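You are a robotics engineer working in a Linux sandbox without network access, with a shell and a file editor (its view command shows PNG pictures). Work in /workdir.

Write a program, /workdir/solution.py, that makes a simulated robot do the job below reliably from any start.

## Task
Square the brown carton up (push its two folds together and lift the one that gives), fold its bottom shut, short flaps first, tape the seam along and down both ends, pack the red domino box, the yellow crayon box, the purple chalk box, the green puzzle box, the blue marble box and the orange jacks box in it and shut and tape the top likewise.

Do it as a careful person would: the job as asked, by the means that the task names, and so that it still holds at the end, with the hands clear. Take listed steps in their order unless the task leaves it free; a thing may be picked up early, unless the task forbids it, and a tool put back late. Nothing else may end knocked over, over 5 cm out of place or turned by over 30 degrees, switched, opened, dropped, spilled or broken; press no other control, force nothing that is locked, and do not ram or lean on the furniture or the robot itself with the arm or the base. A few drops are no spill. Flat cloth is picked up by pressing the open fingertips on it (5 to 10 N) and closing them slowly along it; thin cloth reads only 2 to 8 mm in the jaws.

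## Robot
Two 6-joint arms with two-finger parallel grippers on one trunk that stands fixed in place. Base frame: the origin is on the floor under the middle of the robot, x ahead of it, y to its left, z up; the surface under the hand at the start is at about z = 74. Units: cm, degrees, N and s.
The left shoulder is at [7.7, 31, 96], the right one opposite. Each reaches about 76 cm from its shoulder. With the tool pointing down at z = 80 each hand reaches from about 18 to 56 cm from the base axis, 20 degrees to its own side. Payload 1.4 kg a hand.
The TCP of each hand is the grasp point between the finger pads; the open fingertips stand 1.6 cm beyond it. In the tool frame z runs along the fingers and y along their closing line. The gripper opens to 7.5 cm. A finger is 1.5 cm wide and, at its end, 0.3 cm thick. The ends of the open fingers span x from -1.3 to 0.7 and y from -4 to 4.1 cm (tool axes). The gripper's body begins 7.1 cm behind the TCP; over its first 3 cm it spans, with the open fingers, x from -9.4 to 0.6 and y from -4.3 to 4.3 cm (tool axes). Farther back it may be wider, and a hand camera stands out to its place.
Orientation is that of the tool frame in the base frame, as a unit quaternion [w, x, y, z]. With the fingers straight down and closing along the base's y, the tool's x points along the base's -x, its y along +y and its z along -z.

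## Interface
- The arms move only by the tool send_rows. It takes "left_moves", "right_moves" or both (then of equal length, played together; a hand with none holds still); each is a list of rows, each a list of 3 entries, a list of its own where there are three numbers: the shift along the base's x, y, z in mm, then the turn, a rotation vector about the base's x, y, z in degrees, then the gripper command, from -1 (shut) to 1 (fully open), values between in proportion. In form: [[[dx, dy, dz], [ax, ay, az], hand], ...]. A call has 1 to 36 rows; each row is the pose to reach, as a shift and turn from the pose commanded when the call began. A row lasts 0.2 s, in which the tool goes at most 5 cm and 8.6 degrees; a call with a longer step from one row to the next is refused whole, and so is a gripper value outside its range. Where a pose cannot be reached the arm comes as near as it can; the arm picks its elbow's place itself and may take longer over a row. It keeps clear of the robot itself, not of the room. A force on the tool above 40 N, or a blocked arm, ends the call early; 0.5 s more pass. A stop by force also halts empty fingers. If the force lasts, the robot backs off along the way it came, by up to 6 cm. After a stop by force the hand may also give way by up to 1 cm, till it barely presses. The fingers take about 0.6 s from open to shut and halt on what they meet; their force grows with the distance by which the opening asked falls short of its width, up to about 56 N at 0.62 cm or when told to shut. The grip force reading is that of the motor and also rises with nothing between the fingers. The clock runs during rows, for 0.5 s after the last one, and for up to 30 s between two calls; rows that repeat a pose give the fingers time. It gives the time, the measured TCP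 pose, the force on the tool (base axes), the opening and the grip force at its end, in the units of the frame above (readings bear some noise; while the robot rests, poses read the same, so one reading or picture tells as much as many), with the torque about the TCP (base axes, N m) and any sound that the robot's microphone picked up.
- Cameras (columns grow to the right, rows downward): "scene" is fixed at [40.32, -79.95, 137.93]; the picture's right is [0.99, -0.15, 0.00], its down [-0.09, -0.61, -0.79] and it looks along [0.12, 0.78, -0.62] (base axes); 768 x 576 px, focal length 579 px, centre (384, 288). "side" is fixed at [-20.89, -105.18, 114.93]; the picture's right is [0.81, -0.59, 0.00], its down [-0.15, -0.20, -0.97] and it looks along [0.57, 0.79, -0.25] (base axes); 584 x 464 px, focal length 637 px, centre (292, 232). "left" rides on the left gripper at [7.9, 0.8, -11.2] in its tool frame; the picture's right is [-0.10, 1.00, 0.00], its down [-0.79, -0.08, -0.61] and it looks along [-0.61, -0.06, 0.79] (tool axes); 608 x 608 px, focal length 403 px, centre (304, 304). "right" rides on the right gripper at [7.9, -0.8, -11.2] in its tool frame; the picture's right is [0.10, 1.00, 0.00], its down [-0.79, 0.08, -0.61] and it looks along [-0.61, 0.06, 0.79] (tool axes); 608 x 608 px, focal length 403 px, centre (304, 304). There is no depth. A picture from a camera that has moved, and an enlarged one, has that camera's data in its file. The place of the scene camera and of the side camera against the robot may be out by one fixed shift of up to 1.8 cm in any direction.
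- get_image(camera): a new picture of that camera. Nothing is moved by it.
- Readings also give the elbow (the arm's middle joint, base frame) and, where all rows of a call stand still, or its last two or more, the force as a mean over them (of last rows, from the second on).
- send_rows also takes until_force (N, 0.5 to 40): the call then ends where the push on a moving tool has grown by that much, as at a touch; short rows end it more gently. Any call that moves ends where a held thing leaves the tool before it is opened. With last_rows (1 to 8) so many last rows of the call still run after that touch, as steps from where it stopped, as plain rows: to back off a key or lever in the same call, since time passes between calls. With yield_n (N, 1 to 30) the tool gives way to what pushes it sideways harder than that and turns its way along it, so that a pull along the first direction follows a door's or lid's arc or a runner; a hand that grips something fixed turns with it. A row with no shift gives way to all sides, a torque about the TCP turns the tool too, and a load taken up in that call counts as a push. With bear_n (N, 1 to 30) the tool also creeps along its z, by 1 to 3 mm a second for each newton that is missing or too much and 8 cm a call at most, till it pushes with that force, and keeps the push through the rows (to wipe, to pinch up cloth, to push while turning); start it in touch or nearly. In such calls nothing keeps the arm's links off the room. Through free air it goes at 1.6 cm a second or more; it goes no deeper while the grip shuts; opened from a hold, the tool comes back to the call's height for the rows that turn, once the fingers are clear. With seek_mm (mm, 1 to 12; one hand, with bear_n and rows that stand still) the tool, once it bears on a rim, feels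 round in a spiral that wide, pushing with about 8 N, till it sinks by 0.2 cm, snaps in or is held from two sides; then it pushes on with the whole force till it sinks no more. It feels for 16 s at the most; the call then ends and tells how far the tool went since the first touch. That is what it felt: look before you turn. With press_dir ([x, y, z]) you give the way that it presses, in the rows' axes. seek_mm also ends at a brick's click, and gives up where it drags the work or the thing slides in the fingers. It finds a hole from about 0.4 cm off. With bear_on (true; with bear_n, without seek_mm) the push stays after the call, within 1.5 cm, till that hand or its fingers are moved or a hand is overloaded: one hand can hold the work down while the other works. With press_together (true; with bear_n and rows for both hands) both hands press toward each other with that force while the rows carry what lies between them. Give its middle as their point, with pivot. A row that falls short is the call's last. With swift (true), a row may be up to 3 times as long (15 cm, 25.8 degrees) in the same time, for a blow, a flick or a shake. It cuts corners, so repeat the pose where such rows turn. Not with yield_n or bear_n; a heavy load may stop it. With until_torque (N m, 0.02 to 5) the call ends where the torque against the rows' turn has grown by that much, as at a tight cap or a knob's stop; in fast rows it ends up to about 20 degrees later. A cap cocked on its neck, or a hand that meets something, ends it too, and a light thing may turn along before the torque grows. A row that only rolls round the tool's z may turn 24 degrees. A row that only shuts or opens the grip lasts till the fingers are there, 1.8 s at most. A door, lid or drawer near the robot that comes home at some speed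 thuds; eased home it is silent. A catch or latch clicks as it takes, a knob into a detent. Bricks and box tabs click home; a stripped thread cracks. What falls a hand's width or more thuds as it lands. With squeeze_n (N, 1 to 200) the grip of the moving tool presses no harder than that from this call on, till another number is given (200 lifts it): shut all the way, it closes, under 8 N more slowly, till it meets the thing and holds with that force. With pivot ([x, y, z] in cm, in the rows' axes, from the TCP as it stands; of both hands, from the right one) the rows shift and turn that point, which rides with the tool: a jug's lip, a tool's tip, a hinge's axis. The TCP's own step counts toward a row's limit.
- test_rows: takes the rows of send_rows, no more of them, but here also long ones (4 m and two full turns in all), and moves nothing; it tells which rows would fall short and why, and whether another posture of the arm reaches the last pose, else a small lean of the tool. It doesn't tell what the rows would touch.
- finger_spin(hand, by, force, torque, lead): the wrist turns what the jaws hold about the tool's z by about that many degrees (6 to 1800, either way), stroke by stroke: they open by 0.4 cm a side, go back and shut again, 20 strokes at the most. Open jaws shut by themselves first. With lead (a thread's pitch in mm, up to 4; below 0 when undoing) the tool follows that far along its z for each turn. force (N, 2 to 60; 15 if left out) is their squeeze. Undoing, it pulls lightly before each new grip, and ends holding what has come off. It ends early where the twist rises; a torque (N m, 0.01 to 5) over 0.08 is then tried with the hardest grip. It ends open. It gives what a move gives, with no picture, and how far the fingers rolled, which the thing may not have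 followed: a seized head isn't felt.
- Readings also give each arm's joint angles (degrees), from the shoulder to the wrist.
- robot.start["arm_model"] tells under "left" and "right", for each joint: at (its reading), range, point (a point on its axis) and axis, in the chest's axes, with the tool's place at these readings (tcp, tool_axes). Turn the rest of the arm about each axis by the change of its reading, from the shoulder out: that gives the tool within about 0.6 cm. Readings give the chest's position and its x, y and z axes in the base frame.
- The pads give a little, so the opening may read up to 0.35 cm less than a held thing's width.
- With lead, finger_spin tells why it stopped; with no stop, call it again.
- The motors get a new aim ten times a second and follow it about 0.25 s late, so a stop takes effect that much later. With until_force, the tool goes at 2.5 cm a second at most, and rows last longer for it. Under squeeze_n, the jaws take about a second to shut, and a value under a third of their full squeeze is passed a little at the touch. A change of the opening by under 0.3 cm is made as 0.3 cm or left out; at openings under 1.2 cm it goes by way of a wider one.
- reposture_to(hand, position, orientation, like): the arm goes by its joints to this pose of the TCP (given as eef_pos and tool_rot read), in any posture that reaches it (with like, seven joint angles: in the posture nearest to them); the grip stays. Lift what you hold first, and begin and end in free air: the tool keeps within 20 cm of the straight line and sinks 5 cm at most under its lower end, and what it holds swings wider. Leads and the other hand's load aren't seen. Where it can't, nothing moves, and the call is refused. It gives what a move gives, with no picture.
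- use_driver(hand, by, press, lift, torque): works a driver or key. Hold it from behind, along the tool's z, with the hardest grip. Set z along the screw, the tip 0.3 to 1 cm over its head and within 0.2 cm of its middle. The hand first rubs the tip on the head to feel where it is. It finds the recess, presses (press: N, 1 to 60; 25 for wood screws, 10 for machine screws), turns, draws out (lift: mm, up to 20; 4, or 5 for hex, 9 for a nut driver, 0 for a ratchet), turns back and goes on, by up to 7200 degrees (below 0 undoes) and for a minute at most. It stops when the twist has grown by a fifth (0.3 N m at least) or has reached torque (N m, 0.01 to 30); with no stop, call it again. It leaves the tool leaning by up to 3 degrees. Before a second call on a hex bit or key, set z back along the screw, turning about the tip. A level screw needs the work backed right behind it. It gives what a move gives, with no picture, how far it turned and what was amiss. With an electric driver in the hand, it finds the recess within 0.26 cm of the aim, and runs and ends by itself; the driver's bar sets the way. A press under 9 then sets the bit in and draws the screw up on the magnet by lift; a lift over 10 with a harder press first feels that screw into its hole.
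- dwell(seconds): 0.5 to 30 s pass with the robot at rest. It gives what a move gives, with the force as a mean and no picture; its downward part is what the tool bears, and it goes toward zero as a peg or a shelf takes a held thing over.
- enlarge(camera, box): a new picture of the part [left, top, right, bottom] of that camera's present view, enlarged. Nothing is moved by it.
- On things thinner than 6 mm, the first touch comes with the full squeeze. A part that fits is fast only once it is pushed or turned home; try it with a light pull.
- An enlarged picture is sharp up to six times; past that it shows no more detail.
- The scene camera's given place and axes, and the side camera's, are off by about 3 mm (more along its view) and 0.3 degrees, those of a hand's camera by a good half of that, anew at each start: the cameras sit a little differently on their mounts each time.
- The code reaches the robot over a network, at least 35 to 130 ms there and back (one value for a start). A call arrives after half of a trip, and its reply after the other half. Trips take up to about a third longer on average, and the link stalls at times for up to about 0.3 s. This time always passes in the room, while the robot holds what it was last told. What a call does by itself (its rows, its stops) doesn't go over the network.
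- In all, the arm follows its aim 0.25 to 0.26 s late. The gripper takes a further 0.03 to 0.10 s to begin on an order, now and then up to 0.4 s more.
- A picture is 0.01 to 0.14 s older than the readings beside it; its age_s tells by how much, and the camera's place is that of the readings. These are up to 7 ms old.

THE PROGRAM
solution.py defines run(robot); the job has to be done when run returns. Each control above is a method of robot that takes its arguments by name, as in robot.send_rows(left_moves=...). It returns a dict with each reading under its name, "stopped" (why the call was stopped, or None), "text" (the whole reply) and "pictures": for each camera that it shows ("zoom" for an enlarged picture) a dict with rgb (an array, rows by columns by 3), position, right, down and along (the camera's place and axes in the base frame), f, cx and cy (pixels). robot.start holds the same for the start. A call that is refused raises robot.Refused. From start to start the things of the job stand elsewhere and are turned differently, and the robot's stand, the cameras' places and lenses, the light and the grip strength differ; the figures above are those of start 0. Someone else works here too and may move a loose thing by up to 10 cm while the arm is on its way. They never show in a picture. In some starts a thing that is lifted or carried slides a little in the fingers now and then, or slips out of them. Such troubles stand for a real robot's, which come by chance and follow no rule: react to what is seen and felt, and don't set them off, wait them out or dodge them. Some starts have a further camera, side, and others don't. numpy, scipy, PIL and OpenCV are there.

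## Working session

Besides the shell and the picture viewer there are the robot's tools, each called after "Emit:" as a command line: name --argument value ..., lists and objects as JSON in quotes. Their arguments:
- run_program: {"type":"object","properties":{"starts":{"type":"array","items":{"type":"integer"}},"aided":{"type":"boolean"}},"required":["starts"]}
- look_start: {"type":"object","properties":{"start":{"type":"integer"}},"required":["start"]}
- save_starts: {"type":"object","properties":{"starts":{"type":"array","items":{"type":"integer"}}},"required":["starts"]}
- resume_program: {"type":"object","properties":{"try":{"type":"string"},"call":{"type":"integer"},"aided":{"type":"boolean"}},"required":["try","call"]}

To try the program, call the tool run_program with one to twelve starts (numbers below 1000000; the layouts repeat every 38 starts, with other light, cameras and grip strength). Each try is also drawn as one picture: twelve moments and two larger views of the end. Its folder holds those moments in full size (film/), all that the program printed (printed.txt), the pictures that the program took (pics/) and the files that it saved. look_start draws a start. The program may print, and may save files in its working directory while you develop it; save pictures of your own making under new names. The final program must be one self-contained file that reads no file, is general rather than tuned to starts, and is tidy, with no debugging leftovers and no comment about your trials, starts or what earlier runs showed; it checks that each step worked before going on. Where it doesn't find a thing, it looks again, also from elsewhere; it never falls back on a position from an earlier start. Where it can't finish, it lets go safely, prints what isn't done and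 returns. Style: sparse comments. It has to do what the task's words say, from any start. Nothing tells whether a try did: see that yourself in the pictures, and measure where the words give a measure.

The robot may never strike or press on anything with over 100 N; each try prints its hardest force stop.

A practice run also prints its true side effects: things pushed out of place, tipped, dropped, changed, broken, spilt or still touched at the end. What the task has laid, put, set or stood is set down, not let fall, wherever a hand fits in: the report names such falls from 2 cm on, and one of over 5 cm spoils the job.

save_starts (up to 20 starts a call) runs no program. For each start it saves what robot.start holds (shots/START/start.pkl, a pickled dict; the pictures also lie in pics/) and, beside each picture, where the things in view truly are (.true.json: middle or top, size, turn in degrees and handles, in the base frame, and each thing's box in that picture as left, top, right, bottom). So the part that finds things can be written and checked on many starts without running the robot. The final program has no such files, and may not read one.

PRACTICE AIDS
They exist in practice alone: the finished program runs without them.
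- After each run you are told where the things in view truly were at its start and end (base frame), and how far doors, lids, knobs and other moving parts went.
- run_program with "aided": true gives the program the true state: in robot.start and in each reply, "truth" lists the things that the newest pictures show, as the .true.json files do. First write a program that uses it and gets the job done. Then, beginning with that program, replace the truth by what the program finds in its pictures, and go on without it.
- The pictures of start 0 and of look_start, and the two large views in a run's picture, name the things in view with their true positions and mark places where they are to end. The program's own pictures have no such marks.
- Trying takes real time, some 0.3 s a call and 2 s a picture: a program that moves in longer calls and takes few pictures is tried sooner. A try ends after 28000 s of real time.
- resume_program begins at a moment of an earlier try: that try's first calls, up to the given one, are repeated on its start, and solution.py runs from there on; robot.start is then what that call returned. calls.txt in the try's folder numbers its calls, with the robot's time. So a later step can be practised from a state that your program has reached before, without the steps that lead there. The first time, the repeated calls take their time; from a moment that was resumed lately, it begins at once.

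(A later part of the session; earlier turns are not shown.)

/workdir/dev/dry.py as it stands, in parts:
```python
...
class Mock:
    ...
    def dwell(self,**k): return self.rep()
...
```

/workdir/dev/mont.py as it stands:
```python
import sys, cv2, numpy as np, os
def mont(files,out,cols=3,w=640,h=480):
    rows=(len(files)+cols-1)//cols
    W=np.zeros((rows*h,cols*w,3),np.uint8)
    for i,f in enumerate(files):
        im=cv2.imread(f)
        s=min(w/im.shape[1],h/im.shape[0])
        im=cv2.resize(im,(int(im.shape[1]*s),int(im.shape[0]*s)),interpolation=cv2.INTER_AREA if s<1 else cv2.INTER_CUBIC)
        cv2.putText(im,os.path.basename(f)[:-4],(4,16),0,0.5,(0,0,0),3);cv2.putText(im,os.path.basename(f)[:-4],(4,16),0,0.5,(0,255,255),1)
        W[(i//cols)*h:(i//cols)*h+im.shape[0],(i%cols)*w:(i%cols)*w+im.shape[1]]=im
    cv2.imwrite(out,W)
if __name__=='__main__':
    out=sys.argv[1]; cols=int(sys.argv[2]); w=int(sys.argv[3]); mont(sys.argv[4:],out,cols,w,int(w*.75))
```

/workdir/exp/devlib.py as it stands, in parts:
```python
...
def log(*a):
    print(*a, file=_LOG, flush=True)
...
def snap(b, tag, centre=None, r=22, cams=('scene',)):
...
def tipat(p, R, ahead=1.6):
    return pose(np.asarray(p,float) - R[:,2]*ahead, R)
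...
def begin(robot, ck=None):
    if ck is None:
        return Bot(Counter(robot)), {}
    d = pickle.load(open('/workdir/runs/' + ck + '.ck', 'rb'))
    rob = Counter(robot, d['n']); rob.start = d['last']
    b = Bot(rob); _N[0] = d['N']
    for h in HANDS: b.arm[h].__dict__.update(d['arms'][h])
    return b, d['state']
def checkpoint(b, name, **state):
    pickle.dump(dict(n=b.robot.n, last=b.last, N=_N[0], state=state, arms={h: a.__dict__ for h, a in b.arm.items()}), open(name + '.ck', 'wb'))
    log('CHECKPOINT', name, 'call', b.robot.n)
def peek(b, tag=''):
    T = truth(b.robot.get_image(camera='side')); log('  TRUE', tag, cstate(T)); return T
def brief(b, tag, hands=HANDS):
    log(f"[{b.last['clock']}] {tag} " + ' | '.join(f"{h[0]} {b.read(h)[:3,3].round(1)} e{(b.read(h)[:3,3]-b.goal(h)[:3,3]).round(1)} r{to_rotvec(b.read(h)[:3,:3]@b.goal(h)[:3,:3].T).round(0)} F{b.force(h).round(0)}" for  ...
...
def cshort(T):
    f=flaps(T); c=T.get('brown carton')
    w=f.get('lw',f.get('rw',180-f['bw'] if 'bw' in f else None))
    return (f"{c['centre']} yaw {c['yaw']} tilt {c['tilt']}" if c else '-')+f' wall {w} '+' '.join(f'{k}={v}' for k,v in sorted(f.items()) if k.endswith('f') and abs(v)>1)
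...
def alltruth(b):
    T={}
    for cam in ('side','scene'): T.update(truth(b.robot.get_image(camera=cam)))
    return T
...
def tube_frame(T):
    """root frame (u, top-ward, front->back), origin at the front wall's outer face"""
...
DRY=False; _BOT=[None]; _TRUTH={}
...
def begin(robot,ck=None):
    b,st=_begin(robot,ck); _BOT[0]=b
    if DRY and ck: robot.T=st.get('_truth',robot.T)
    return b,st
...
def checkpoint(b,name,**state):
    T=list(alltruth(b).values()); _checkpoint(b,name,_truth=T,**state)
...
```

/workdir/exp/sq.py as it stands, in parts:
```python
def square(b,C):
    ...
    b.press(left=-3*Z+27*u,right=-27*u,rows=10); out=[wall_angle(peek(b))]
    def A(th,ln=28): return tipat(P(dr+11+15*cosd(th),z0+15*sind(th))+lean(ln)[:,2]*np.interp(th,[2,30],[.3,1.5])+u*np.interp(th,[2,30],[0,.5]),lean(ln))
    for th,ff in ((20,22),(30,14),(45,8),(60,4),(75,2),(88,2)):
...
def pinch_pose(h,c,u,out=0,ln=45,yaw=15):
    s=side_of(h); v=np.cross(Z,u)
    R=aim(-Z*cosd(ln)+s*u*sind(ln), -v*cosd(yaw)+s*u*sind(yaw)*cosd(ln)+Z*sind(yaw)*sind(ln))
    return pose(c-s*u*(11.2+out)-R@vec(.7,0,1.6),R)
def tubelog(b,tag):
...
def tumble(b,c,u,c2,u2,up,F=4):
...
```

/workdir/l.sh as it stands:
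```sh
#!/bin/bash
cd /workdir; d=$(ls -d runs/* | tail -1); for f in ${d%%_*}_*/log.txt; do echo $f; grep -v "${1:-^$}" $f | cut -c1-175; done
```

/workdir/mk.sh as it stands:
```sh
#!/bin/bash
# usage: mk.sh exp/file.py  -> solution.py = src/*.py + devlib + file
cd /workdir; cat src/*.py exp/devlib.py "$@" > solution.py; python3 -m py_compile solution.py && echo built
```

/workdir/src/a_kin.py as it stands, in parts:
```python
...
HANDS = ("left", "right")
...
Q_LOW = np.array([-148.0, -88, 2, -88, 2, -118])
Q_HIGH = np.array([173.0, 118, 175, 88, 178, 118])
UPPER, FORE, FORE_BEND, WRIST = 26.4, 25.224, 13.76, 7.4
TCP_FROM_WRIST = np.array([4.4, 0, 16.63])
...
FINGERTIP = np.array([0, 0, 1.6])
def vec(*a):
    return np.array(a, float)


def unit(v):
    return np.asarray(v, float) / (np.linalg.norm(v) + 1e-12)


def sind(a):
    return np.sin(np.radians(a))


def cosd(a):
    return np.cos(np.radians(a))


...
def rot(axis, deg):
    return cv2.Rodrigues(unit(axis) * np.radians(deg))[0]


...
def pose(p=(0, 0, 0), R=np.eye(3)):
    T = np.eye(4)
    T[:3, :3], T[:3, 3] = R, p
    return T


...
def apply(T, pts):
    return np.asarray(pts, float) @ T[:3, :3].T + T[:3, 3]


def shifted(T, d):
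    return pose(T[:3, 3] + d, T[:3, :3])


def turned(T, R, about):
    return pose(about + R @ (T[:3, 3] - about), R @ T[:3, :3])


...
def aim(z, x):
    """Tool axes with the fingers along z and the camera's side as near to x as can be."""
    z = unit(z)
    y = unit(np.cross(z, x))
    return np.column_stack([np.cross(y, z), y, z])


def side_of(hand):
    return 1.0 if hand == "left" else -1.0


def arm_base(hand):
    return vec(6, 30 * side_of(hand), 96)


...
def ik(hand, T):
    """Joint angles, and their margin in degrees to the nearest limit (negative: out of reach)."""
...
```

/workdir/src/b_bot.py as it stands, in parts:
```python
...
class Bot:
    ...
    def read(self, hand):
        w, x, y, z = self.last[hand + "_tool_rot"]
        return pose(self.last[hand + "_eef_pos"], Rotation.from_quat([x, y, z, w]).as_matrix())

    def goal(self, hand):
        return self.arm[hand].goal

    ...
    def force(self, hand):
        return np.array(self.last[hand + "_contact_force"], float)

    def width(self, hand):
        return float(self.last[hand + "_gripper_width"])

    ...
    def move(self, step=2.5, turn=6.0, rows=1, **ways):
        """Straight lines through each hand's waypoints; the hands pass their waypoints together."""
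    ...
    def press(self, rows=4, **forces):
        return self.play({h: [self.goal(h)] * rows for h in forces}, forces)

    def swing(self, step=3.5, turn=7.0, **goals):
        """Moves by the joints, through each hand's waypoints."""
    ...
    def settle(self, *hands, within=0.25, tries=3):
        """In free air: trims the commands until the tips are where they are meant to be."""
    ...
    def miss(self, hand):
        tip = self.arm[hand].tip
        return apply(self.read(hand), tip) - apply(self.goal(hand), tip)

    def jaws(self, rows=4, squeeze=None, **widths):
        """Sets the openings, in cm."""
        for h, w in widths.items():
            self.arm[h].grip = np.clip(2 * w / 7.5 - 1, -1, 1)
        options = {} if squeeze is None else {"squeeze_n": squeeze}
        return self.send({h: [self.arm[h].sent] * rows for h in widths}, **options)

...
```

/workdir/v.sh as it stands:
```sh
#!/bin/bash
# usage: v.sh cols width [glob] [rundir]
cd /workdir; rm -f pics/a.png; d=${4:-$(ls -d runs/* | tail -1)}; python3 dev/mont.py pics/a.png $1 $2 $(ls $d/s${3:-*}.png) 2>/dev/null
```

Emit:
run_program --starts '[8,34]' --aided true

```text
start 8: the program ran to its end; ended at 75 s after 76 calls; force stops 0; side effects: none; picture: runs/026_start8/film.png
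truly, at the start (base frame, cm): brown carton middle [43.2, -19.4, 74.2], turned -92.0 degrees; red domino box middle [41.5, 15.8, 75.7], turned -13.0 degrees; brown carton inside top [39.2, -19.3, 81.8], turned -92.0 degrees; yellow crayon box middle [42.1, 4.5, 75.1], turned 111.0 degrees; purple chalk box middle [69.0, 16.5, 75.3], turned -173.0 degrees; green puzzle box middle [57.2, 28.9, 75.8], turned 40.0 degrees; blue marble box middle [37.2, 27.4, 75.8], turned -57.0 degrees; orange jacks box middle [59.5, 2.6, 75.5], turned -144.0 degrees; brown carton left bottom flap middle [35.3, -15.7, 74.8], turned to 0.0 degrees (shut 90.0, open 0.0); brown carton front bottom flap middle [34.8, -19.1, 74.2], turned to 0.0 degrees (shut 90.0, open 0.0); brown carton left wall middle [43.3, -15.9, 74.8], turned to 2.0 degrees (shut 90.0, open 0.0); brown carton back bottom flap middle [34.3, -34.1, 75.1], turned to 0.0 degrees (shut 90.0, open 0.0); brown carton back wall middle [42.7, -34.4, 75.1], turned to 178.0 degrees (shut 90.0, open 0.0); brown carton left top flap middle [51.3, -16.2, 74.8], turned to 0.0 degrees (shut 90.0, open 0.0); brown carton front top flap middle [51.6, -19.7, 74.2], turned to 0.0 degrees (shut 90.0, open 0.0); brown carton right bottom flap middle [34.6, -37.7, 74.4], turned to -0.0 degrees (shut 90.0, open 0.0)
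truly, at the end (base frame, cm): brown carton middle [36.5, -12.6, 86.1], turned -92.0 degrees; red domino box middle [41.5, 15.8, 75.7], turned -13.0 degrees; yellow crayon box middle [42.1, 4.5, 75.1], turned 111.0 degrees; green puzzle box middle [57.2, 28.9, 75.8], turned 40.0 degrees; blue marble box middle [37.2, 27.4, 75.8], turned -57.0 degrees; orange jacks box middle [59.5, 2.6, 75.5], turned -144.0 degrees; brown carton left wall middle [44.6, -1.5, 86.1], turned to 90.6 degrees (shut 90.0, open 0.0); brown carton right bottom flap middle [43.9, -23.9, 94.1], turned to -0.0 degrees (shut 90.0, open 0.0); brown carton left bottom flap middle [44.6, -1.5, 94.1], turned to -0.0 degrees (shut 90.0, open 0.0); brown carton right wall middle [43.9, -23.9, 86.1], turned to 90.6 degrees (shut 90.0, open 0.0); brown carton left top flap middle [44.6, -1.5, 78.2], turned to -0.0 degrees (shut 90.0, open 0.0); brown carton right top flap middle [43.9, -23.9, 78.2], turned to -0.0 degrees (shut 90.0, open 0.0); brown carton back wall middle [51.9, -12.9, 86.1], turned to 89.4 degrees (shut 90.0, open 0.0); brown carton back bottom flap middle [51.9, -12.9, 94.5], turned to -0.0 degrees (shut 90.0, open 0.0); brown carton front bottom flap middle [36.6, -12.6, 94.5], turned to 0.1 degrees (shut 90.0, open 0.0); brown carton back top flap middle [51.9, -12.9, 77.8], turned to -0.0 degrees (shut 90.0, open 0.0)
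truly, parts that move: brown carton left bottom flap turns from 90 (shut) to 0 (open) degrees: 0 at the start, 0 to 0 on the way, -0 at the end; brown carton front bottom flap turns from 90 (shut) to 0 (open) degrees: 0 at the start, 0 to 0.1 on the way, 0.1 at the end; brown carton left wall turns from 90 (shut) to 0 (open) degrees: 2 at the start, 2 to 135 on the way, 90.6 at the end; brown carton back bottom flap turns from 90 (shut) to 0 (open) degrees: 0 at the start, 0 to 0 on the way, -0 at the end; brown carton back wall turns from 90 (shut) to 0 (open) degrees: 178 at the start, 54.1 to 178 on the way, 89.4 at the end; brown carton left top flap turns from 90 (shut) to 0 (open) degrees: 0 at the start, 0 to 0 on the way, -0 at the end; brown carton front top flap turns from 90 (shut) to 0 (open) degrees: 0 at the start, 0 to 0.1 on the way, 0.1 at the end; brown carton right bottom flap turns from 90 (shut) to 0 (open) degrees: -0 at the start, -0 to -0 on the way, -0 at the end

start 34: the program ran to its end; ended at 31 s after 30 calls; force stops 0; side effects: post carton back is still touched; post carton left is still touched; picture: runs/026_start34/film.png
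truly, at the start (base frame, cm): brown carton middle [43.6, -15.3, 74.2], turned -93.0 degrees; red domino box middle [33.1, 4.8, 75.7], turned -121.0 degrees; brown carton inside top [39.7, -15.1, 81.8], turned -93.0 degrees; yellow crayon box middle [59.0, 6.5, 75.1], turned 13.0 degrees; purple chalk box middle [47.9, 6.7, 75.3], turned -111.0 degrees; green puzzle box middle [39.4, 20.4, 75.8], turned 97.0 degrees; blue marble box middle [30.3, 19.4, 75.8], turned -144.0 degrees; orange jacks box middle [53.2, 23.8, 75.5], turned 31.0 degrees; brown carton left bottom flap middle [35.8, -11.4, 74.8], turned to 0.0 degrees (shut 90.0, open 0.0); brown carton front bottom flap middle [35.2, -14.9, 74.2], turned to 0.0 degrees (shut 90.0, open 0.0); brown carton left wall middle [43.8, -11.8, 74.8], turned to 2.0 degrees (shut 90.0, open 0.0); brown carton back bottom flap middle [34.4, -29.8, 75.1], turned to 0.0 degrees (shut 90.0, open 0.0); brown carton left top flap middle [51.8, -12.3, 74.8], turned to 0.0 degrees (shut 90.0, open 0.0); brown carton back wall middle [42.8, -30.3, 75.1], turned to 178.0 degrees (shut 90.0, open 0.0); brown carton right bottom flap middle [34.6, -33.4, 74.4], turned to -0.0 degrees (shut 90.0, open 0.0); brown carton front top flap middle [52.0, -15.8, 74.2], turned to 0.0 degrees (shut 90.0, open 0.0)
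truly, at the end (base frame, cm): brown carton middle [43.3, -13.7, 74.3], turned -91.0 degrees; red domino box middle [33.1, 4.8, 75.7], turned -121.0 degrees; yellow crayon box middle [59.0, 6.5, 75.1], turned 13.0 degrees; purple chalk box middle [47.9, 6.7, 75.3], turned -111.0 degrees; green puzzle box middle [39.4, 20.4, 75.8], turned 97.0 degrees; blue marble box middle [30.3, 19.4, 75.8], turned -144.0 degrees; orange jacks box middle [53.2, 23.8, 75.5], turned 31.0 degrees; brown carton left wall middle [43.4, -3.3, 82.1], turned to 84.7 degrees (shut 90.0, open 0.0); brown carton right wall middle [43.1, -25.6, 81.8], turned to 84.7 degrees (shut 90.0, open 0.0); brown carton left top flap middle [51.4, -3.4, 82.1], turned to -0.0 degrees (shut 90.0, open 0.0); brown carton back wall middle [43.3, -15.2, 89.6], turned to 95.3 degrees (shut 90.0, open 0.0); brown carton right top flap middle [51.1, -25.7, 81.8], turned to -0.0 degrees (shut 90.0, open 0.0); brown carton left bottom flap middle [35.4, -3.1, 82.1], turned to -0.0 degrees (shut 90.0, open 0.0); brown carton right bottom flap middle [35.1, -25.5, 81.8], turned to -0.0 degrees (shut 90.0, open 0.0); brown carton back top flap middle [51.7, -15.3, 89.6], turned to -0.0 degrees (shut 90.0, open 0.0); brown carton back bottom flap middle [34.9, -15.1, 89.6], turned to -0.0 degrees (shut 90.0, open 0.0)
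truly, parts that move: brown carton left bottom flap turns from 90 (shut) to 0 (open) degrees: 0 at the start, 0 to 0 on the way, -0 at the end; brown carton front bottom flap turns from 90 (shut) to 0 (open) degrees: 0 at the start, 0 to 0 on the way, 0 at the end; brown carton left wall turns from 90 (shut) to 0 (open) degrees: 2 at the start, 2 to 84.7 on the way, 84.7 at the end; brown carton back bottom flap turns from 90 (shut) to 0 (open) degrees: 0 at the start, 0 to 0 on the way, -0 at the end; brown carton left top flap turns from 90 (shut) to 0 (open) degrees: 0 at the start, 0 to 0 on the way, -0 at the end; brown carton back wall turns from 90 (shut) to 0 (open) degrees: 178 at the start, 95.3 to 178 on the way, 95.3 at the end; brown carton right bottom flap turns from 90 (shut) to 0 (open) degrees: -0 at the start, -0 to -0 on the way, -0 at the end; brown carton front top flap turns from 90 (shut) to 0 (open) degrees: 0 at the start, 0 to 0 on the way, 0 at the end
```

```bash
cd /workdir; ./l.sh 'TRUE\|lift l'; python3 dev/mont.py pics/a.png 4 450 runs/026*/s0*.png
```

```text
runs/026_start34/log.txt
  du -0.9 -1.0 0.6 -0.6
  !! REACH right 2 3 [ 43.13 -23.96  88.36] [ 23.  55.  58.  90. 130.  34.] -2.4
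ABORT Abort('reach') [('main', 496), ('square', 464), ('move', 251), ('_checked', 425)]
runs/026_start8/log.txt
  du -0.4 -0.8 0.5 0.0
[32.3] 97 l [44.  -6.9 76. ] e[ 0.4 -0.   0.3] r[ 0. -0.  1.] F[ 6. -0.  1.] | r [ 43.  -28.2  89.9] e[ 0.1 -0.   0.9] r[-0. -0.  1.] F[-5. -4.  6.] 
[33.8] down l [44.  -6.9 76. ] e[0.4 0.  0.3] r[-0. -0.  1.] F[ 5. -1.  2.] | r [ 43.  -28.2  89.8] e[0.1 0.  0.8] r[-1. -1.  0.] F[-4. -3. 10.] 
[41.1] over l [44.2  9.  85. ] e[ 0.1  0.4 -0.2] r[ 0.  0. -0.] F[-1. -1. -2.] | r [ 43.6 -18.8  83.3] e[ 0.4  0.2 -0.9] r[ 1. -0. -0.] F[6. 1. 3.] 
SQ [16.5, 20.9, 28.9, 42.0, 56.4, 70.6, 84.4, 94.5, 94.4, 93.8, 119.7, 125.9, 135.0] 91.3 [0.38 4.21 0.23]
CHECKPOINT square call 46
[62.8] squeeze -0.3 l [41.1 -2.9 83.1] e[ 0.4 -0.1  0.4] r[-1. -1.  0.] F[-6.  8.  2.] | r [ 40.8 -27.3  83. ] e[ 0.3 -0.1  0.3] r[ 1. -1. -1.] F[ 3. -9. -2.] 
   mid [ 43.87 -14.85  81.9 ] u [-0.01 -1.   -0.  ] topdir 0 91.3
   mid [ 43.4  -14.54  85.1 ] u [ 0.   -1.    0.05] topdir -14 91.3
   mid [ 43.05 -14.61  87.68] u [-0.01 -1.    0.06] topdir -32 91.3
   mid [ 39.2  -14.64  89.83] u [-0.05 -1.    0.08] topdir -110 91.3
[70.7] carry l [44.8 -0.6 94. ] e[ 0.1  0.2 -0.5] r[ 1. -1.  0.] F[-8.  6. -1.] | r [ 44.7 -25.1  94.8] e[0.  0.1 0.3] r[ 0. -0. -0.] F[-7. -2. -1.] 
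   mid [ 44.3  -12.78  89.97] u [-0.04 -1.    0.04] topdir -88 91.3
[73.0] down l [44.9 -0.7 90.4] e[0.2 0.1 0.1] r[ 0. -1. -0.] F[2. 5. 3.] | r [ 45.  -25.1  90.8] e[0.3 0.1 0.5] r[ 0. -1. -0.] F[ 0. -5.  3.] 
   mid [ 44.63 -12.75  86.23] u [-0.02 -1.    0.01] topdir -90 90.7
  !! REACH right 1 2 [ 44.68 -31.46  93.3 ] [-18.  50.  58.  90.  48. -10.] -1.7
ABORT Abort('reach') [('main', 500), ('tumble', 493), ('move', 251), ('_checked', 425)]
```

View /workdir/pics/a.png

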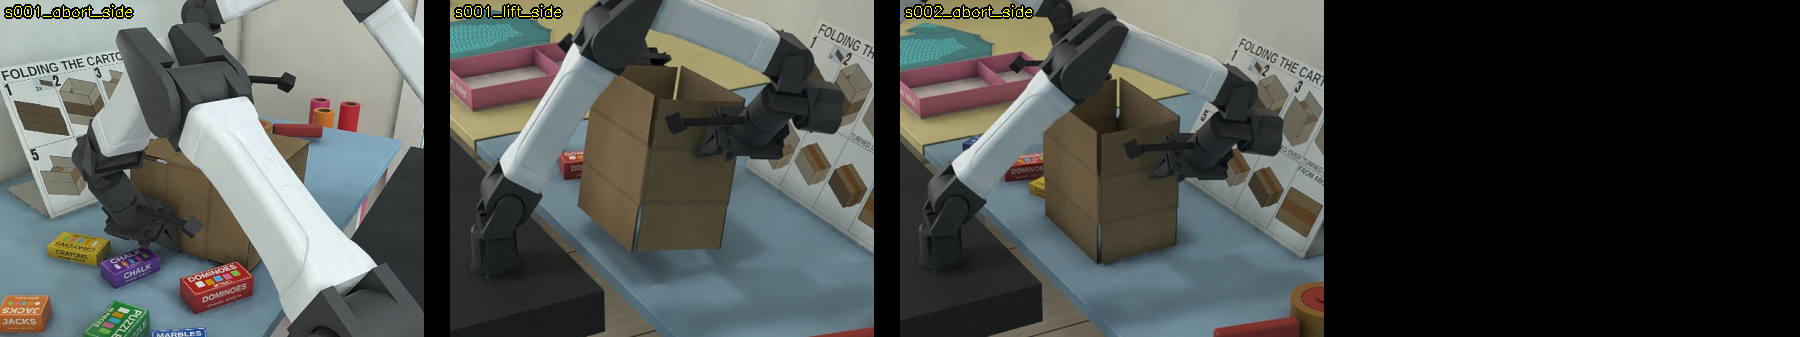

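```bash
cd /workdir; cat >> src/a_kin.py <<'E'
def eased(hand, T, point=FINGERTIP, margin=4.0):
    """The pose, pitched about a point of the tool by as little as its reach asks for."""
    p = apply(T, point)
    across = np.cross(Z, p - T[:3, :3] @ (TCP_FROM_WRIST + point) - arm_base(hand))
    best = None
    for deg in sorted(np.arange(-30, 61, 1.5), key=abs):
        U = turned(T, rot(across, -deg), p)
        q, m = ik(hand, U)
        m = min(m, 6 * (q[2] - FORE_BEND - 20)) if m < q[5] - Q_LOW[5] and m < Q_HIGH[5] - q[5] else m
        if m >= margin:
            return U
        if best is None or m > best[0] + 0.2:
            best = m, U
    return best[1]


E
python3 - <<'E'
s=open('/workdir/src/a_kin.py').read()
s=s.replace("""        q, m = ik(hand, U)
        m = min(m, 6 * (q[2] - FORE_BEND - 20)) if m < q[5] - Q_LOW[5] and m < Q_HIGH[5] - q[5] else m
""","""        m = ik(hand, U)[1]
""")
open('/workdir/src/a_kin.py','w').write(s)
s=open('/workdir/exp/sq.py').read()
s=s.replace("return tipat(P(dr+11+15*cosd(th),z0+15*sind(th))+lean(ln)[:,2]*np.interp(th,[2,30],[.3,1.5])+u*np.interp(th,[2,30],[0,.5]),lean(ln))","return eased('right',tipat(P(dr+11+15*cosd(th),z0+15*sind(th))+lean(ln)[:,2]*np.interp(th,[2,30],[.3,1.5])+u*np.interp(th,[2,30],[0,.5]),lean(ln)))")
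s=s.replace("return pose(c-s*u*(11.2+out)-R@vec(.7,0,1.6),R)","return eased(h,pose(c-s*u*(11.2+out)-R@vec(.7,0,1.6),R))")
s+='''
def box_frame(b):
    """origin: centre of the upper hinge plane; x along the seam to the robot's right, y away, z up"""
    T=alltruth(b); C,th=tube_frame(T); mid=apply(C,(7.5*cosd(th),0,.17+7.5*sind(th)))
    if DRY: return pose((44,-13,90.6),rot(Z,-90))
    u=unit(C[:3,0]*(1,1,0)); u=u*np.sign(-u[1])
    return pose(mid+Z*4.55,np.column_stack([u,np.cross(Z,u),Z]))
def fold_short(b,B,top=135,hold=2):
    u,v=B[:3,0],B[:3,1]
    def F(h,a,r=5.8,off=.4):
        s=side_of(h); d=s*u*sind(a)+Z*cosd(a); n=-s*u*cosd(a)+Z*sind(a); ln=np.interp(a,[0,90,135],[40,30,25])
        return eased(h,tipat(apply(B,(-s*11,0,-.35))+d*r+n*off,aim(-Z*cosd(ln)+s*u*sind(ln),-s*u)))
    b.swing(**{h:F(h,0,off=4) for h in HANDS}); b.settle(*HANDS)
    b.move(**{h:[F(h,a) for a in range(0,top+1,15)] for h in HANDS},step=1.2); brief(b,'short'); peek(b,'in')
    snap(b,'short',B[:3,3],r=22,cams=('side',))
    b.robot.dwell(seconds=hold)
    b.move(**{h:[F(h,a) for a in range(top,59,-15)]+[F(h,30,r=9,off=4)] for h in HANDS},step=2); log('out',cshort(alltruth(b)))
'''
open('/workdir/exp/sq.py','w').write(s)
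E
cat > exp/e18.py <<'E'
def main(robot):
    b,_=begin(robot,'026_start8/square')
    C,th=tube_frame(alltruth(b))
    c=apply(C,(7.5*cosd(th),-3.6,7.5*sind(th))); u=unit(C[:3,0]*(1,1,0))
    tumble(b,c,u,vec(44,-13,74+15.3),-Y,74+19.5); checkpoint(b,'stand')
    B=box_frame(b); fold_short(b,B); B=box_frame(b); u,v=B[:3,0],B[:3,1]
    snap(b,'short2',B[:3,3],r=22,cams=('scene',)); checkpoint(b,'short')
    def N(a,r=5.5,off=.4):
        d=v*sind(a)+Z*cosd(a); n=-v*cosd(a)+Z*sind(a); ln=np.interp(a,[0,90],[50,30])
        return eased('right',tipat(apply(B,(0,-7.5,0))+d*r+n*off,aim(-Z*cosd(ln)+v*sind(ln),u)))
    b.move(right=shifted(b.goal('right'),u*3-v*8),left=shifted(b.goal('left'),-u*5))
    b.swing(right=N(0,off=3)); b.settle('right')
    for a in (15,30,45,60,75,90):
        b.move(right=N(a),step=1); log(a,cshort(alltruth(b)))
    snap(b,'long',B[:3,3],r=22,cams=('side',))
    b.move(right=[N(60),N(30),N(0,off=3)]); log(cshort(alltruth(b)))
E
./mk.sh exp/sq.py exp/e18.py; python3 dev/dry.py 8
```

```text
built
dry ok
```

Emit:
resume_program --try "026_start8" --call 46 --aided true

```text
start 8: the program ran to its end; ended at 112 s after 79 calls; force stops 0; side effects: none; picture: runs/027_start8/film.png
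truly, at the start (base frame, cm): brown carton middle [43.2, -19.4, 74.2], turned -92.0 degrees; red domino box middle [41.5, 15.8, 75.7], turned -13.0 degrees; brown carton inside top [39.2, -19.3, 81.8], turned -92.0 degrees; yellow crayon box middle [42.1, 4.5, 75.1], turned 111.0 degrees; purple chalk box middle [69.0, 16.5, 75.3], turned -173.0 degrees; green puzzle box middle [57.2, 28.9, 75.8], turned 40.0 degrees; blue marble box middle [37.2, 27.4, 75.8], turned -57.0 degrees; orange jacks box middle [59.5, 2.6, 75.5], turned -144.0 degrees; brown carton left bottom flap middle [35.3, -15.7, 74.8], turned to 0.0 degrees (shut 90.0, open 0.0); brown carton front bottom flap middle [34.8, -19.1, 74.2], turned to 0.0 degrees (shut 90.0, open 0.0); brown carton left wall middle [43.3, -15.9, 74.8], turned to 2.0 degrees (shut 90.0, open 0.0); brown carton back bottom flap middle [34.3, -34.1, 75.1], turned to 0.0 degrees (shut 90.0, open 0.0); brown carton back wall middle [42.7, -34.4, 75.1], turned to 178.0 degrees (shut 90.0, open 0.0); brown carton left top flap middle [51.3, -16.2, 74.8], turned to 0.0 degrees (shut 90.0, open 0.0); brown carton front top flap middle [51.6, -19.7, 74.2], turned to 0.0 degrees (shut 90.0, open 0.0); brown carton right bottom flap middle [34.6, -37.7, 74.4], turned to -0.0 degrees (shut 90.0, open 0.0)
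truly, at the end (base frame, cm): brown carton middle [41.8, -20.1, 86.1], turned -89.0 degrees; red domino box middle [41.5, 15.8, 75.7], turned -13.0 degrees; yellow crayon box middle [42.1, 4.5, 75.1], turned 111.0 degrees; purple chalk box middle [69.0, 16.5, 75.3], turned -173.0 degrees; green puzzle box middle [57.2, 28.9, 75.8], turned 40.0 degrees; blue marble box middle [37.2, 27.4, 75.8], turned -57.0 degrees; orange jacks box middle [59.5, 2.6, 75.5], turned -144.0 degrees; brown carton front bottom flap middle [41.8, -20.1, 94.5], turned to 0.3 degrees (shut 90.0, open 0.0); brown carton left bottom flap middle [49.4, -9.7, 94.1], turned to 7.3 degrees (shut 90.0, open 0.0); brown carton right bottom flap middle [49.7, -28.2, 92.1], turned to 61.5 degrees (shut 90.0, open 0.0); brown carton left wall middle [49.4, -9.2, 86.1], turned to 87.2 degrees (shut 90.0, open 0.0); brown carton front top flap middle [41.8, -20.1, 77.8], turned to -0.6 degrees (shut 90.0, open 0.0); brown carton right wall middle [49.6, -31.6, 86.1], turned to 87.2 degrees (shut 90.0, open 0.0); brown carton back bottom flap middle [57.1, -20.7, 94.5], turned to -0.0 degrees (shut 90.0, open 0.0); brown carton back wall middle [57.1, -20.7, 86.1], turned to 92.8 degrees (shut 90.0, open 0.0); brown carton right top flap middle [49.6, -31.6, 78.2], turned to -0.0 degrees (shut 90.0, open 0.0)
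truly, parts that move: brown carton left bottom flap turns from 90 (shut) to 0 (open) degrees: 0 at the start, 0 to 19.9 on the way, 7.3 at the end; brown carton front bottom flap turns from 90 (shut) to 0 (open) degrees: 0 at the start, 0 to 0.3 on the way, 0.3 at the end; brown carton left wall turns from 90 (shut) to 0 (open) degrees: 2 at the start, 2 to 135 on the way, 87.2 at the end; brown carton back bottom flap turns from 90 (shut) to 0 (open) degrees: 0 at the start, 0 to 0 on the way, -0 at the end; brown carton back wall turns from 90 (shut) to 0 (open) degrees: 178 at the start, 54.1 to 178 on the way, 92.8 at the end; brown carton left top flap turns from 90 (shut) to 0 (open) degrees: 0 at the start, 0 to 0 on the way, -0 at the end; brown carton front top flap turns from 90 (shut) to 0 (open) degrees: 0 at the start, -0.6 to 0.1 on the way, -0.6 at the end; brown carton right bottom flap turns from 90 (shut) to 0 (open) degrees: -0 at the start, -0 to 109 on the way, 61.5 at the end
```

```bash
cd /workdir; ./l.sh 'TRUE [lfs]\|lift l\|mid\|carry\|down'; ./v.sh 3 500 '*_[sl][ho]*'
```

```text
runs/027_start8/log.txt
[61.6] squeeze -0.3 l [41.2 -2.9 83. ] e[ 0.4 -0.1  0.3] r[-1. -1. -0.] F[-7.  9.  2.] | r [ 40.9 -27.3  82.8] e[ 0.4 -0.1  0.1] r[ 1. -1. -1.] F[  4. -10.  -2.] 
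[75.3] free l [45.2  5.3 93. ] e[ 0.5 -0.1 -0.4] r[-0. -1.  0.] F[-1.  1. -3.] | r [ 45.1 -31.4  92.9] e[ 0.5  0.  -0.4] r[-0. -1. -0.] F[ 0. -1. -2.] 
CHECKPOINT stand call 80
[87.1] short l [45.9 -5.2 92.1] e[1.4 0.1 4.1] r[-3. -4.  0.] F[ 5. -1. 10.] | r [ 44.6 -20.   88.3] e[ 0.4 -0.1  0.3] r[ 0. -1.  0.] F[0. 1. 3.] 
  TRUE in [36.7, -15.8, 86.1] yaw -93.0 tilt 90 wall 87.3 lbf=19.9 rbf=108.9
out [36.4, -19.5, 86.1] yaw -92.0 tilt 90 wall 87.8 lbf=7.3 rbf=61.6
CHECKPOINT short call 98
15 [37.3, -19.8, 86.1] yaw -90.0 tilt 90 wall 87.6 lbf=7.3 rbf=61.6
30 [38.7, -20.0, 86.1] yaw -90.0 tilt 90 wall 87.4 lbf=7.3 rbf=61.5
45 [39.8, -19.9, 86.1] yaw -90.0 tilt 90 wall 87.4 lbf=7.3 rbf=61.5
60 [40.7, -20.0, 86.1] yaw -90.0 tilt 90 wall 87.3 lbf=7.3 rbf=61.5
75 [41.4, -20.1, 86.1] yaw -90.0 tilt 90 wall 87.2 lbf=7.3 rbf=61.5
90 [41.8, -20.1, 86.1] yaw -89.0 tilt 90 wall 87.2 lbf=7.3 rbf=61.5
[41.8, -20.1, 86.1] yaw -89.0 tilt 90 wall 87.2 lbf=7.3 rbf=61.5
```

View /workdir/pics/a.png

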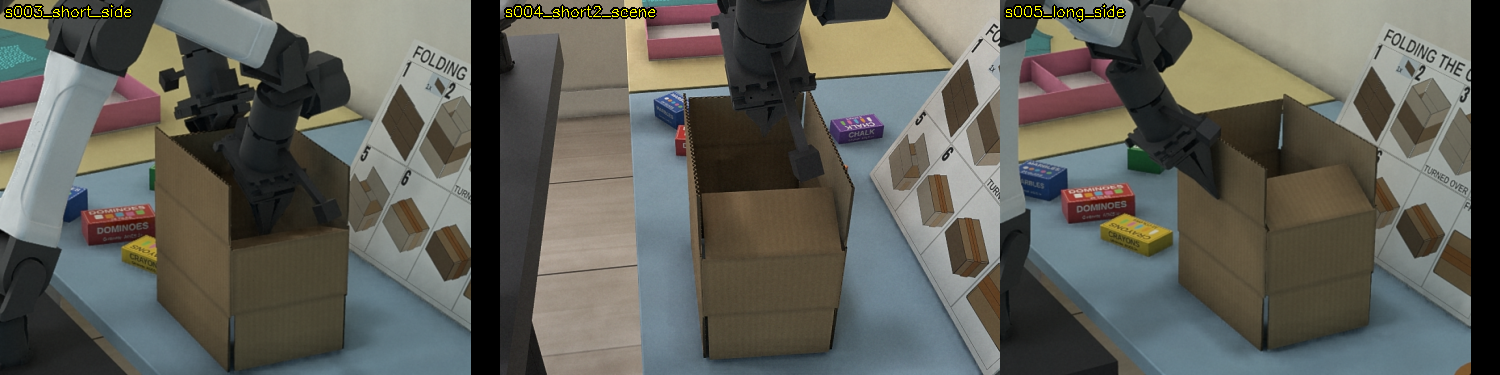

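```bash
cd /workdir; python3 - <<'E'
s=open('/workdir/exp/sq.py').read()
s=s[:s.index('def fold_short')]
s+='''
def fold_short(b,B,top=140,hold=3):
    u,v=B[:3,0],B[:3,1]
    def F(h,a,r=5.8,off=.4):
        s=side_of(h); d=s*u*sind(a)+Z*cosd(a); n=-s*u*cosd(a)+Z*sind(a); ln=np.interp(a,[0,45,90,135],[55,35,25,15])
        return eased(h,tipat(apply(B,(-s*11,0,-.35))+d*r+n*off,aim(-Z*cosd(ln)+s*u*sind(ln),-s*u)))
    back=lambda h,off: F(h,0,r=-1.5,off=off)
    b.swing(left=back('left',3),right=F('right',0,off=3)); b.move(left=back('left',.3)); b.settle(*HANDS)
    for h,o in (('right','left'),('left','right')):
        b.move(**{h:[F(h,a) for a in range(0,top+1,20)]},step=1.2); brief(b,'short',(h,)); peek(b,'in')
        snap(b,'short',B[:3,3],r=22,cams=('side',))
        b.robot.dwell(seconds=hold)
        b.move(**{h:[F(h,a) for a in range(top,59,-20)]+[F(h,30,r=8,off=2),F(h,0,off=3)]},step=2); log('out',cshort(alltruth(b)))
        if h=='right':
            b.move(right=[back(h,3),back(h,.3)],left=[back(o,3),F(o,0,off=3)]); b.settle(*HANDS)
def fold_long(b,B):
    u,v=B[:3,0],B[:3,1]
    def N(a,r=5.5,off=.4):
        d=v*sind(a)+Z*cosd(a); n=-v*cosd(a)+Z*sind(a); p=np.interp(a,[0,90],[45,15])
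        return eased('left',tipat(apply(B,(-5,-7.5,0))+d*r+n*off,aim(-Z*cosd(p)+v*sind(p)+u*.45,-u)))
    G=lambda y,z,x=5: eased('right',tipat(apply(B,(x,y,z)),aim(-Z-u*.45,u)))
    b.move(left=shifted(N(0,off=3),-9*u+Z*2),right=G(6,10,13)); b.jaws(right=5)
    b.move(left=N(0,off=3),right=G(7.5,9.5)); b.settle(*HANDS)
    b.move(right=G(7.5,4.3),step=1.5); b.jaws(right=0,squeeze=12,rows=6); log('held',b.width('right'),cshort(alltruth(b)))
    for a in (0,30,60,88):
        b.move(left=N(a),step=1); log(a,cshort(alltruth(b)))
    b.press(left=-4*Z); brief(b,'pin'); snap(b,'long',B[:3,3],r=22,cams=('side',))
    b.jaws(right=7.5)
    def Far(a,r=4.2,off=.4): return G(7.5-r*sind(a)+off*cosd(a)-3.75,r*cosd(a)+off*sind(a)+.3)
    b.move(right=Far(0))
    for a in (20,45,70,90):
        b.move(right=Far(a),step=1); log(a,cshort(alltruth(b)))
    b.press(right=-5*Z); brief(b,'pin'); snap(b,'long',B[:3,3],r=22,cams=('side',))
    H=lambda z: eased('left',tipat(apply(B,(-7,0,z)),aim(-Z+u*.9,-u)))
    b.move(left=[N(60),N(30,off=2)],push={'left':0*Z}); b.jaws(left=7.5)
    b.move(left=H(8)); b.settle('left'); b.move(left=H(.6),step=1.5); b.press(left=-6*Z); brief(b,'hold')
    b.move(right=[G(0,3),G(0,9,12)],push={'right':0*Z}); log('END',cshort(alltruth(b))); snap(b,'long',B[:3,3],r=22,cams=('side',))
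'''
open('/workdir/exp/sq.py','w').write(s)
E
cat > exp/e19.py <<'E'
def main(robot):
    b,_=begin(robot,'027_start8/stand')
    B=box_frame(b); fold_short(b,B); checkpoint(b,'short'); B=box_frame(b)
    fold_long(b,B); checkpoint(b,'long')
E
./mk.sh exp/sq.py exp/e19.py; python3 dev/dry.py 8
```

```text
built
dry ok
```

Emit:
resume_program --try "027_start8" --call 80 --aided true

```text
start 8: the program ran to its end; ended at 110 s after 29 calls; force stops 0; side effects: post carton is still touched; post carton front bottom is still touched; picture: runs/028_start8/film.png
truly, at the start (base frame, cm): brown carton middle [43.2, -19.4, 74.2], turned -92.0 degrees; red domino box middle [41.5, 15.8, 75.7], turned -13.0 degrees; brown carton inside top [39.2, -19.3, 81.8], turned -92.0 degrees; yellow crayon box middle [42.1, 4.5, 75.1], turned 111.0 degrees; purple chalk box middle [69.0, 16.5, 75.3], turned -173.0 degrees; green puzzle box middle [57.2, 28.9, 75.8], turned 40.0 degrees; blue marble box middle [37.2, 27.4, 75.8], turned -57.0 degrees; orange jacks box middle [59.5, 2.6, 75.5], turned -144.0 degrees; brown carton left bottom flap middle [35.3, -15.7, 74.8], turned to 0.0 degrees (shut 90.0, open 0.0); brown carton front bottom flap middle [34.8, -19.1, 74.2], turned to 0.0 degrees (shut 90.0, open 0.0); brown carton left wall middle [43.3, -15.9, 74.8], turned to 2.0 degrees (shut 90.0, open 0.0); brown carton back bottom flap middle [34.3, -34.1, 75.1], turned to 0.0 degrees (shut 90.0, open 0.0); brown carton back wall middle [42.7, -34.4, 75.1], turned to 178.0 degrees (shut 90.0, open 0.0); brown carton left top flap middle [51.3, -16.2, 74.8], turned to 0.0 degrees (shut 90.0, open 0.0); brown carton front top flap middle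 [51.6, -19.7, 74.2], turned to 0.0 degrees (shut 90.0, open 0.0); brown carton right bottom flap middle [34.6, -37.7, 74.4], turned to -0.0 degrees (shut 90.0, open 0.0)
truly, at the end (base frame, cm): brown carton middle [38.6, -16.7, 86.1], turned -48.0 degrees; red domino box middle [41.5, 15.8, 75.7], turned -13.0 degrees; yellow crayon box middle [42.3, 6.4, 75.1], turned 109.0 degrees; blue marble box middle [37.2, 27.4, 75.8], turned -57.0 degrees; brown carton right wall middle [53.4, -22.7, 86.1], turned to 64.6 degrees (shut 90.0, open 0.0); brown carton right bottom flap middle [53.2, -22.0, 94.1], turned to 10.4 degrees (shut 90.0, open 0.0); brown carton front bottom flap middle [38.5, -16.8, 94.5], turned to -1.0 degrees (shut 90.0, open 0.0); brown carton left bottom flap middle [38.5, -6.2, 94.1], turned to 1.5 degrees (shut 90.0, open 0.0); brown carton right top flap middle [53.4, -22.7, 78.2], turned to 0.0 degrees (shut 90.0, open 0.0); brown carton left wall middle [38.4, -6.1, 86.1], turned to 64.6 degrees (shut 90.0, open 0.0); brown carton front top flap middle [38.6, -16.7, 77.8], turned to -0.1 degrees (shut 90.0, open 0.0); brown carton back wall middle [53.2, -12.1, 86.1], turned to 115.4 degrees (shut 90.0, open 0.0); brown carton back bottom flap middle [53.3, -12.0, 94.5], turned to -2.3 degrees (shut 90.0, open 0.0); brown carton back top flap middle [53.2, -12.1, 77.8], turned to 0.0 degrees (shut 90.0, open 0.0); brown carton left top flap middle [38.5, -6.1, 78.2], turned to 0.9 degrees (shut 90.0, open 0.0); leaflet middle [77.1, -17.5, 87.3], turned -89.0 degrees
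truly, parts that move: brown carton left bottom flap turns from 90 (shut) to 0 (open) degrees: 0 at the start, 0 to 6.3 on the way, 1.5 at the end; brown carton front bottom flap turns from 90 (shut) to 0 (open) degrees: 0 at the start, -2.8 to 0.1 on the way, -1 at the end; brown carton left wall turns from 90 (shut) to 0 (open) degrees: 2 at the start, 2 to 91.3 on the way, 64.6 at the end; brown carton back bottom flap turns from 90 (shut) to 0 (open) degrees: 0 at the start, -6.2 to 0 on the way, -2.3 at the end; brown carton back wall turns from 90 (shut) to 0 (open) degrees: 178 at the start, 88.7 to 178 on the way, 115.4 at the end; brown carton left top flap turns from 90 (shut) to 0 (open) degrees: 0 at the start, 0 to 0.9 on the way, 0.9 at the end; brown carton front top flap turns from 90 (shut) to 0 (open) degrees: 0 at the start, -0.2 to 0.3 on the way, -0.1 at the end; brown carton right bottom flap turns from 90 (shut) to 0 (open) degrees: -0 at the start, -0 to 34.2 on the way, 10.4 at the end
```

```bash
cd /workdir; ./l.sh 'TRUE [lfs]'; ./v.sh 3 500
```

```text
runs/028_start8/log.txt
[87.2] short r [ 44.9 -22.2  91.4] e[ 0.7 -2.1  3.8] r[-3. -3. -3.] F[-0. -6. 21.] 
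  TRUE in [37.2, -9.9, 86.1] yaw -93.0 tilt 90 wall 90.9 btf=4.3 lbf=1.5 rbf=34.0
out [37.1, -13.3, 86.1] yaw -91.0 tilt 90 wall 90.4 btf=1.4 rbf=16.9
[102.3] short l [44.7 -6.4 92. ] e[ 0.2 -1.2  4.4] r[-7. -1. -1.] F[ 2.  1. 15.] 
  TRUE in [38.4, -16.7, 86.1] yaw -47.0 tilt 90 wall 43.5 bbf=-6.2 fbf=-2.7 lbf=6.2 rbf=10.6
out [38.6, -16.7, 86.1] yaw -48.0 tilt 90 wall 64.6 bbf=-2.3 lbf=1.5 rbf=10.4
CHECKPOINT short call 106
  !! REACH right 10 12 [ 57.61 -20.94 101.12] [   7.   57.   14.   99.   67. -125.] -10.6
ABORT Abort('reach') [('main', 557), ('fold_long', 538), ('move', 266), ('_checked', 440)]
  TRUE abort [38.6, -16.7, 86.1] yaw -48.0 tilt 90 wall 64.6 bbf=-2.3 lbf=1.5 rbf=10.4
```

View /workdir/pics/a.png

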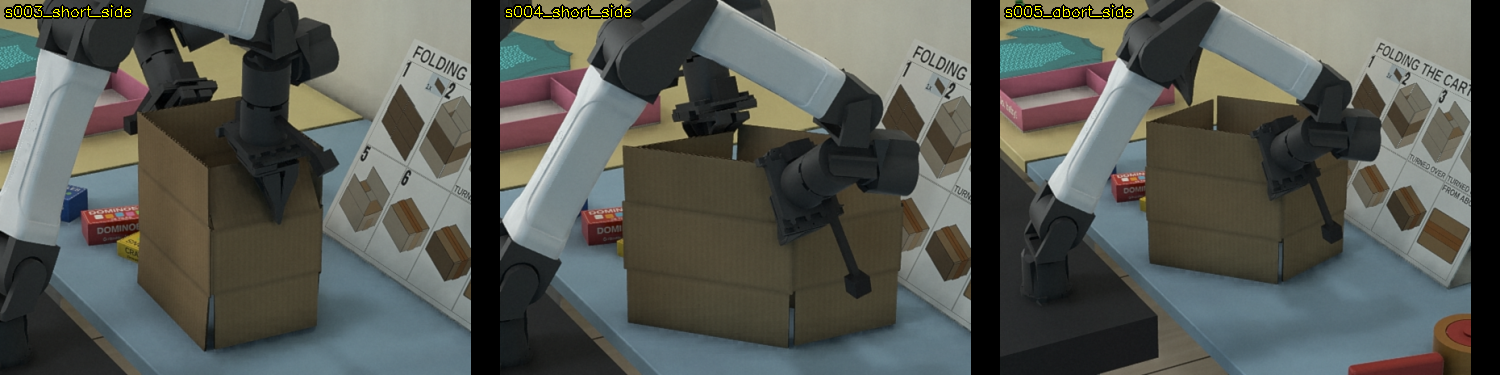

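```bash
cd /workdir; python3 - <<'E'
s=open('/workdir/exp/sq.py').read()
a,c=s.index('def fold_short'),s.index('def fold_long')
s=s[:a]+'''def fold_short(b,B,hold=3):
    u,v=B[:3,0],B[:3,1]
    def F(h,x,z,ln):
        s=side_of(h)
        return eased(h,tipat(apply(B,(s*(x-11),0,z-.35)),aim(-Z*cosd(ln)+s*u*sind(ln),-s*u)))
    back=lambda h,off: F(h,-.3-off,-1.5,58)
    b.swing(left=back('left',3),right=F('right',-6,4,10)); b.move(left=back('left',0)); b.settle(*HANDS)
    for h,o in (('right','left'),('left','right')):
        s=side_of(h)
        for x,z,f in ((-2,4,2),(0,4,2.5),(2,4,2.5),(4.3,4,2),(5.6,1.7,1),(5.7,-.5,0),(5,-2.7,0),(3.8,-4.2,0)):
            b.move(**{h:F(h,x,z,10)},push={h:s*u*f,o:-s*u*f},step=1.2); log(x,z,b.miss(h).round(1),b.miss(o).round(1),b.force(h).round(),cshort(alltruth(b)))
        snap(b,'short',B[:3,3],r=22,cams=('side',))
        b.robot.dwell(seconds=hold)
        b.move(**{h:[F(h,5.5,0,10),F(h,4,5,10),F(h,-6,5,10)]},step=2); log('out',cshort(alltruth(b)))
        if h=='right':
            b.move(right=[back(h,3),back(h,0)],left=[back(o,3),F(o,-6,4,10)]); b.settle(*HANDS)
'''+s[c:]
open('/workdir/exp/sq.py','w').write(s)
E
./mk.sh exp/sq.py exp/e19.py; python3 dev/dry.py 8
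```

```text
built
dry ok
```

Emit:
resume_program --try "027_start8" --call 80 --aided true

```text
start 8: the program ran to its end; ended at 173 s after 127 calls; force stops 0; side effects: post carton back bottom is still touched; post carton front bottom is still touched; picture: runs/029_start8/film.png
truly, at the start (base frame, cm): brown carton middle [43.2, -19.4, 74.2], turned -92.0 degrees; red domino box middle [41.5, 15.8, 75.7], turned -13.0 degrees; brown carton inside top [39.2, -19.3, 81.8], turned -92.0 degrees; yellow crayon box middle [42.1, 4.5, 75.1], turned 111.0 degrees; purple chalk box middle [69.0, 16.5, 75.3], turned -173.0 degrees; green puzzle box middle [57.2, 28.9, 75.8], turned 40.0 degrees; blue marble box middle [37.2, 27.4, 75.8], turned -57.0 degrees; orange jacks box middle [59.5, 2.6, 75.5], turned -144.0 degrees; brown carton left bottom flap middle [35.3, -15.7, 74.8], turned to 0.0 degrees (shut 90.0, open 0.0); brown carton front bottom flap middle [34.8, -19.1, 74.2], turned to 0.0 degrees (shut 90.0, open 0.0); brown carton left wall middle [43.3, -15.9, 74.8], turned to 2.0 degrees (shut 90.0, open 0.0); brown carton back bottom flap middle [34.3, -34.1, 75.1], turned to 0.0 degrees (shut 90.0, open 0.0); brown carton back wall middle [42.7, -34.4, 75.1], turned to 178.0 degrees (shut 90.0, open 0.0); brown carton left top flap middle [51.3, -16.2, 74.8], turned to 0.0 degrees (shut 90.0, open 0.0); brown carton front top flap middle [51.6, -19.7, 74.2], turned to 0.0 degrees (shut 90.0, open 0.0); brown carton right bottom flap middle [34.6, -37.7, 74.4], turned to -0.0 degrees (shut 90.0, open 0.0)
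truly, at the end (base frame, cm): brown carton middle [49.4, -9.6, 85.5], turned -160.0 degrees; red domino box middle [41.5, 16.3, 75.7], turned -10.0 degrees; yellow crayon box middle [42.2, 8.4, 75.1], turned 104.0 degrees; purple chalk box middle [69.0, 16.5, 75.3], turned -173.0 degrees; green puzzle box middle [57.2, 28.9, 75.8], turned 40.0 degrees; blue marble box middle [37.2, 27.4, 75.8], turned -57.0 degrees; orange jacks box middle [60.2, 3.0, 75.5], turned -148.0 degrees; brown carton front bottom flap middle [48.5, -7.1, 93.4], turned to 2.7 degrees (shut 90.0, open 0.0); brown carton back bottom flap middle [53.2, -20.5, 98.5], turned to 1.6 degrees (shut 90.0, open 0.0); brown carton right bottom flap middle [44.1, -17.4, 93.1], turned to 73.0 degrees (shut 90.0, open 0.0); brown carton back wall middle [54.2, -23.3, 90.7], turned to 90.7 degrees (shut 90.0, open 0.0); brown carton right wall middle [41.3, -20.3, 88.1], turned to 89.3 degrees (shut 90.0, open 0.0); brown carton left bottom flap middle [58.3, -12.1, 93.1], turned to 71.4 degrees (shut 90.0, open 0.0); brown carton front top flap middle [50.4, -12.3, 77.6], turned to 0.2 degrees (shut 90.0, open 0.0); brown carton left wall middle [62.3, -12.7, 88.1], turned to 89.3 degrees (shut 90.0, open 0.0); brown carton back top flap middle [55.1, -25.9, 82.8], turned to 1.4 degrees (shut 90.0, open 0.0)
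truly, parts that move: brown carton left bottom flap turns from 90 (shut) to 0 (open) degrees: 0 at the start, 0 to 124.3 on the way, 71.4 at the end; brown carton front bottom flap turns from 90 (shut) to 0 (open) degrees: 0 at the start, -0.6 to 8.9 on the way, 2.7 at the end; brown carton left wall turns from 90 (shut) to 0 (open) degrees: 2 at the start, 2 to 90.9 on the way, 89.3 at the end; brown carton back bottom flap turns from 90 (shut) to 0 (open) degrees: 0 at the start, -1.9 to 9.9 on the way, 1.6 at the end; brown carton back wall turns from 90 (shut) to 0 (open) degrees: 178 at the start, 89.1 to 178 on the way, 90.7 at the end; brown carton left top flap turns from 90 (shut) to 0 (open) degrees: 0 at the start, 0 to 1.5 on the way, 1.5 at the end; brown carton front top flap turns from 90 (shut) to 0 (open) degrees: 0 at the start, -5.1 to 2.1 on the way, 0.2 at the end; brown carton right bottom flap turns from 90 (shut) to 0 (open) degrees: -0 at the start, -0 to 126.2 on the way, 73 at the end
```

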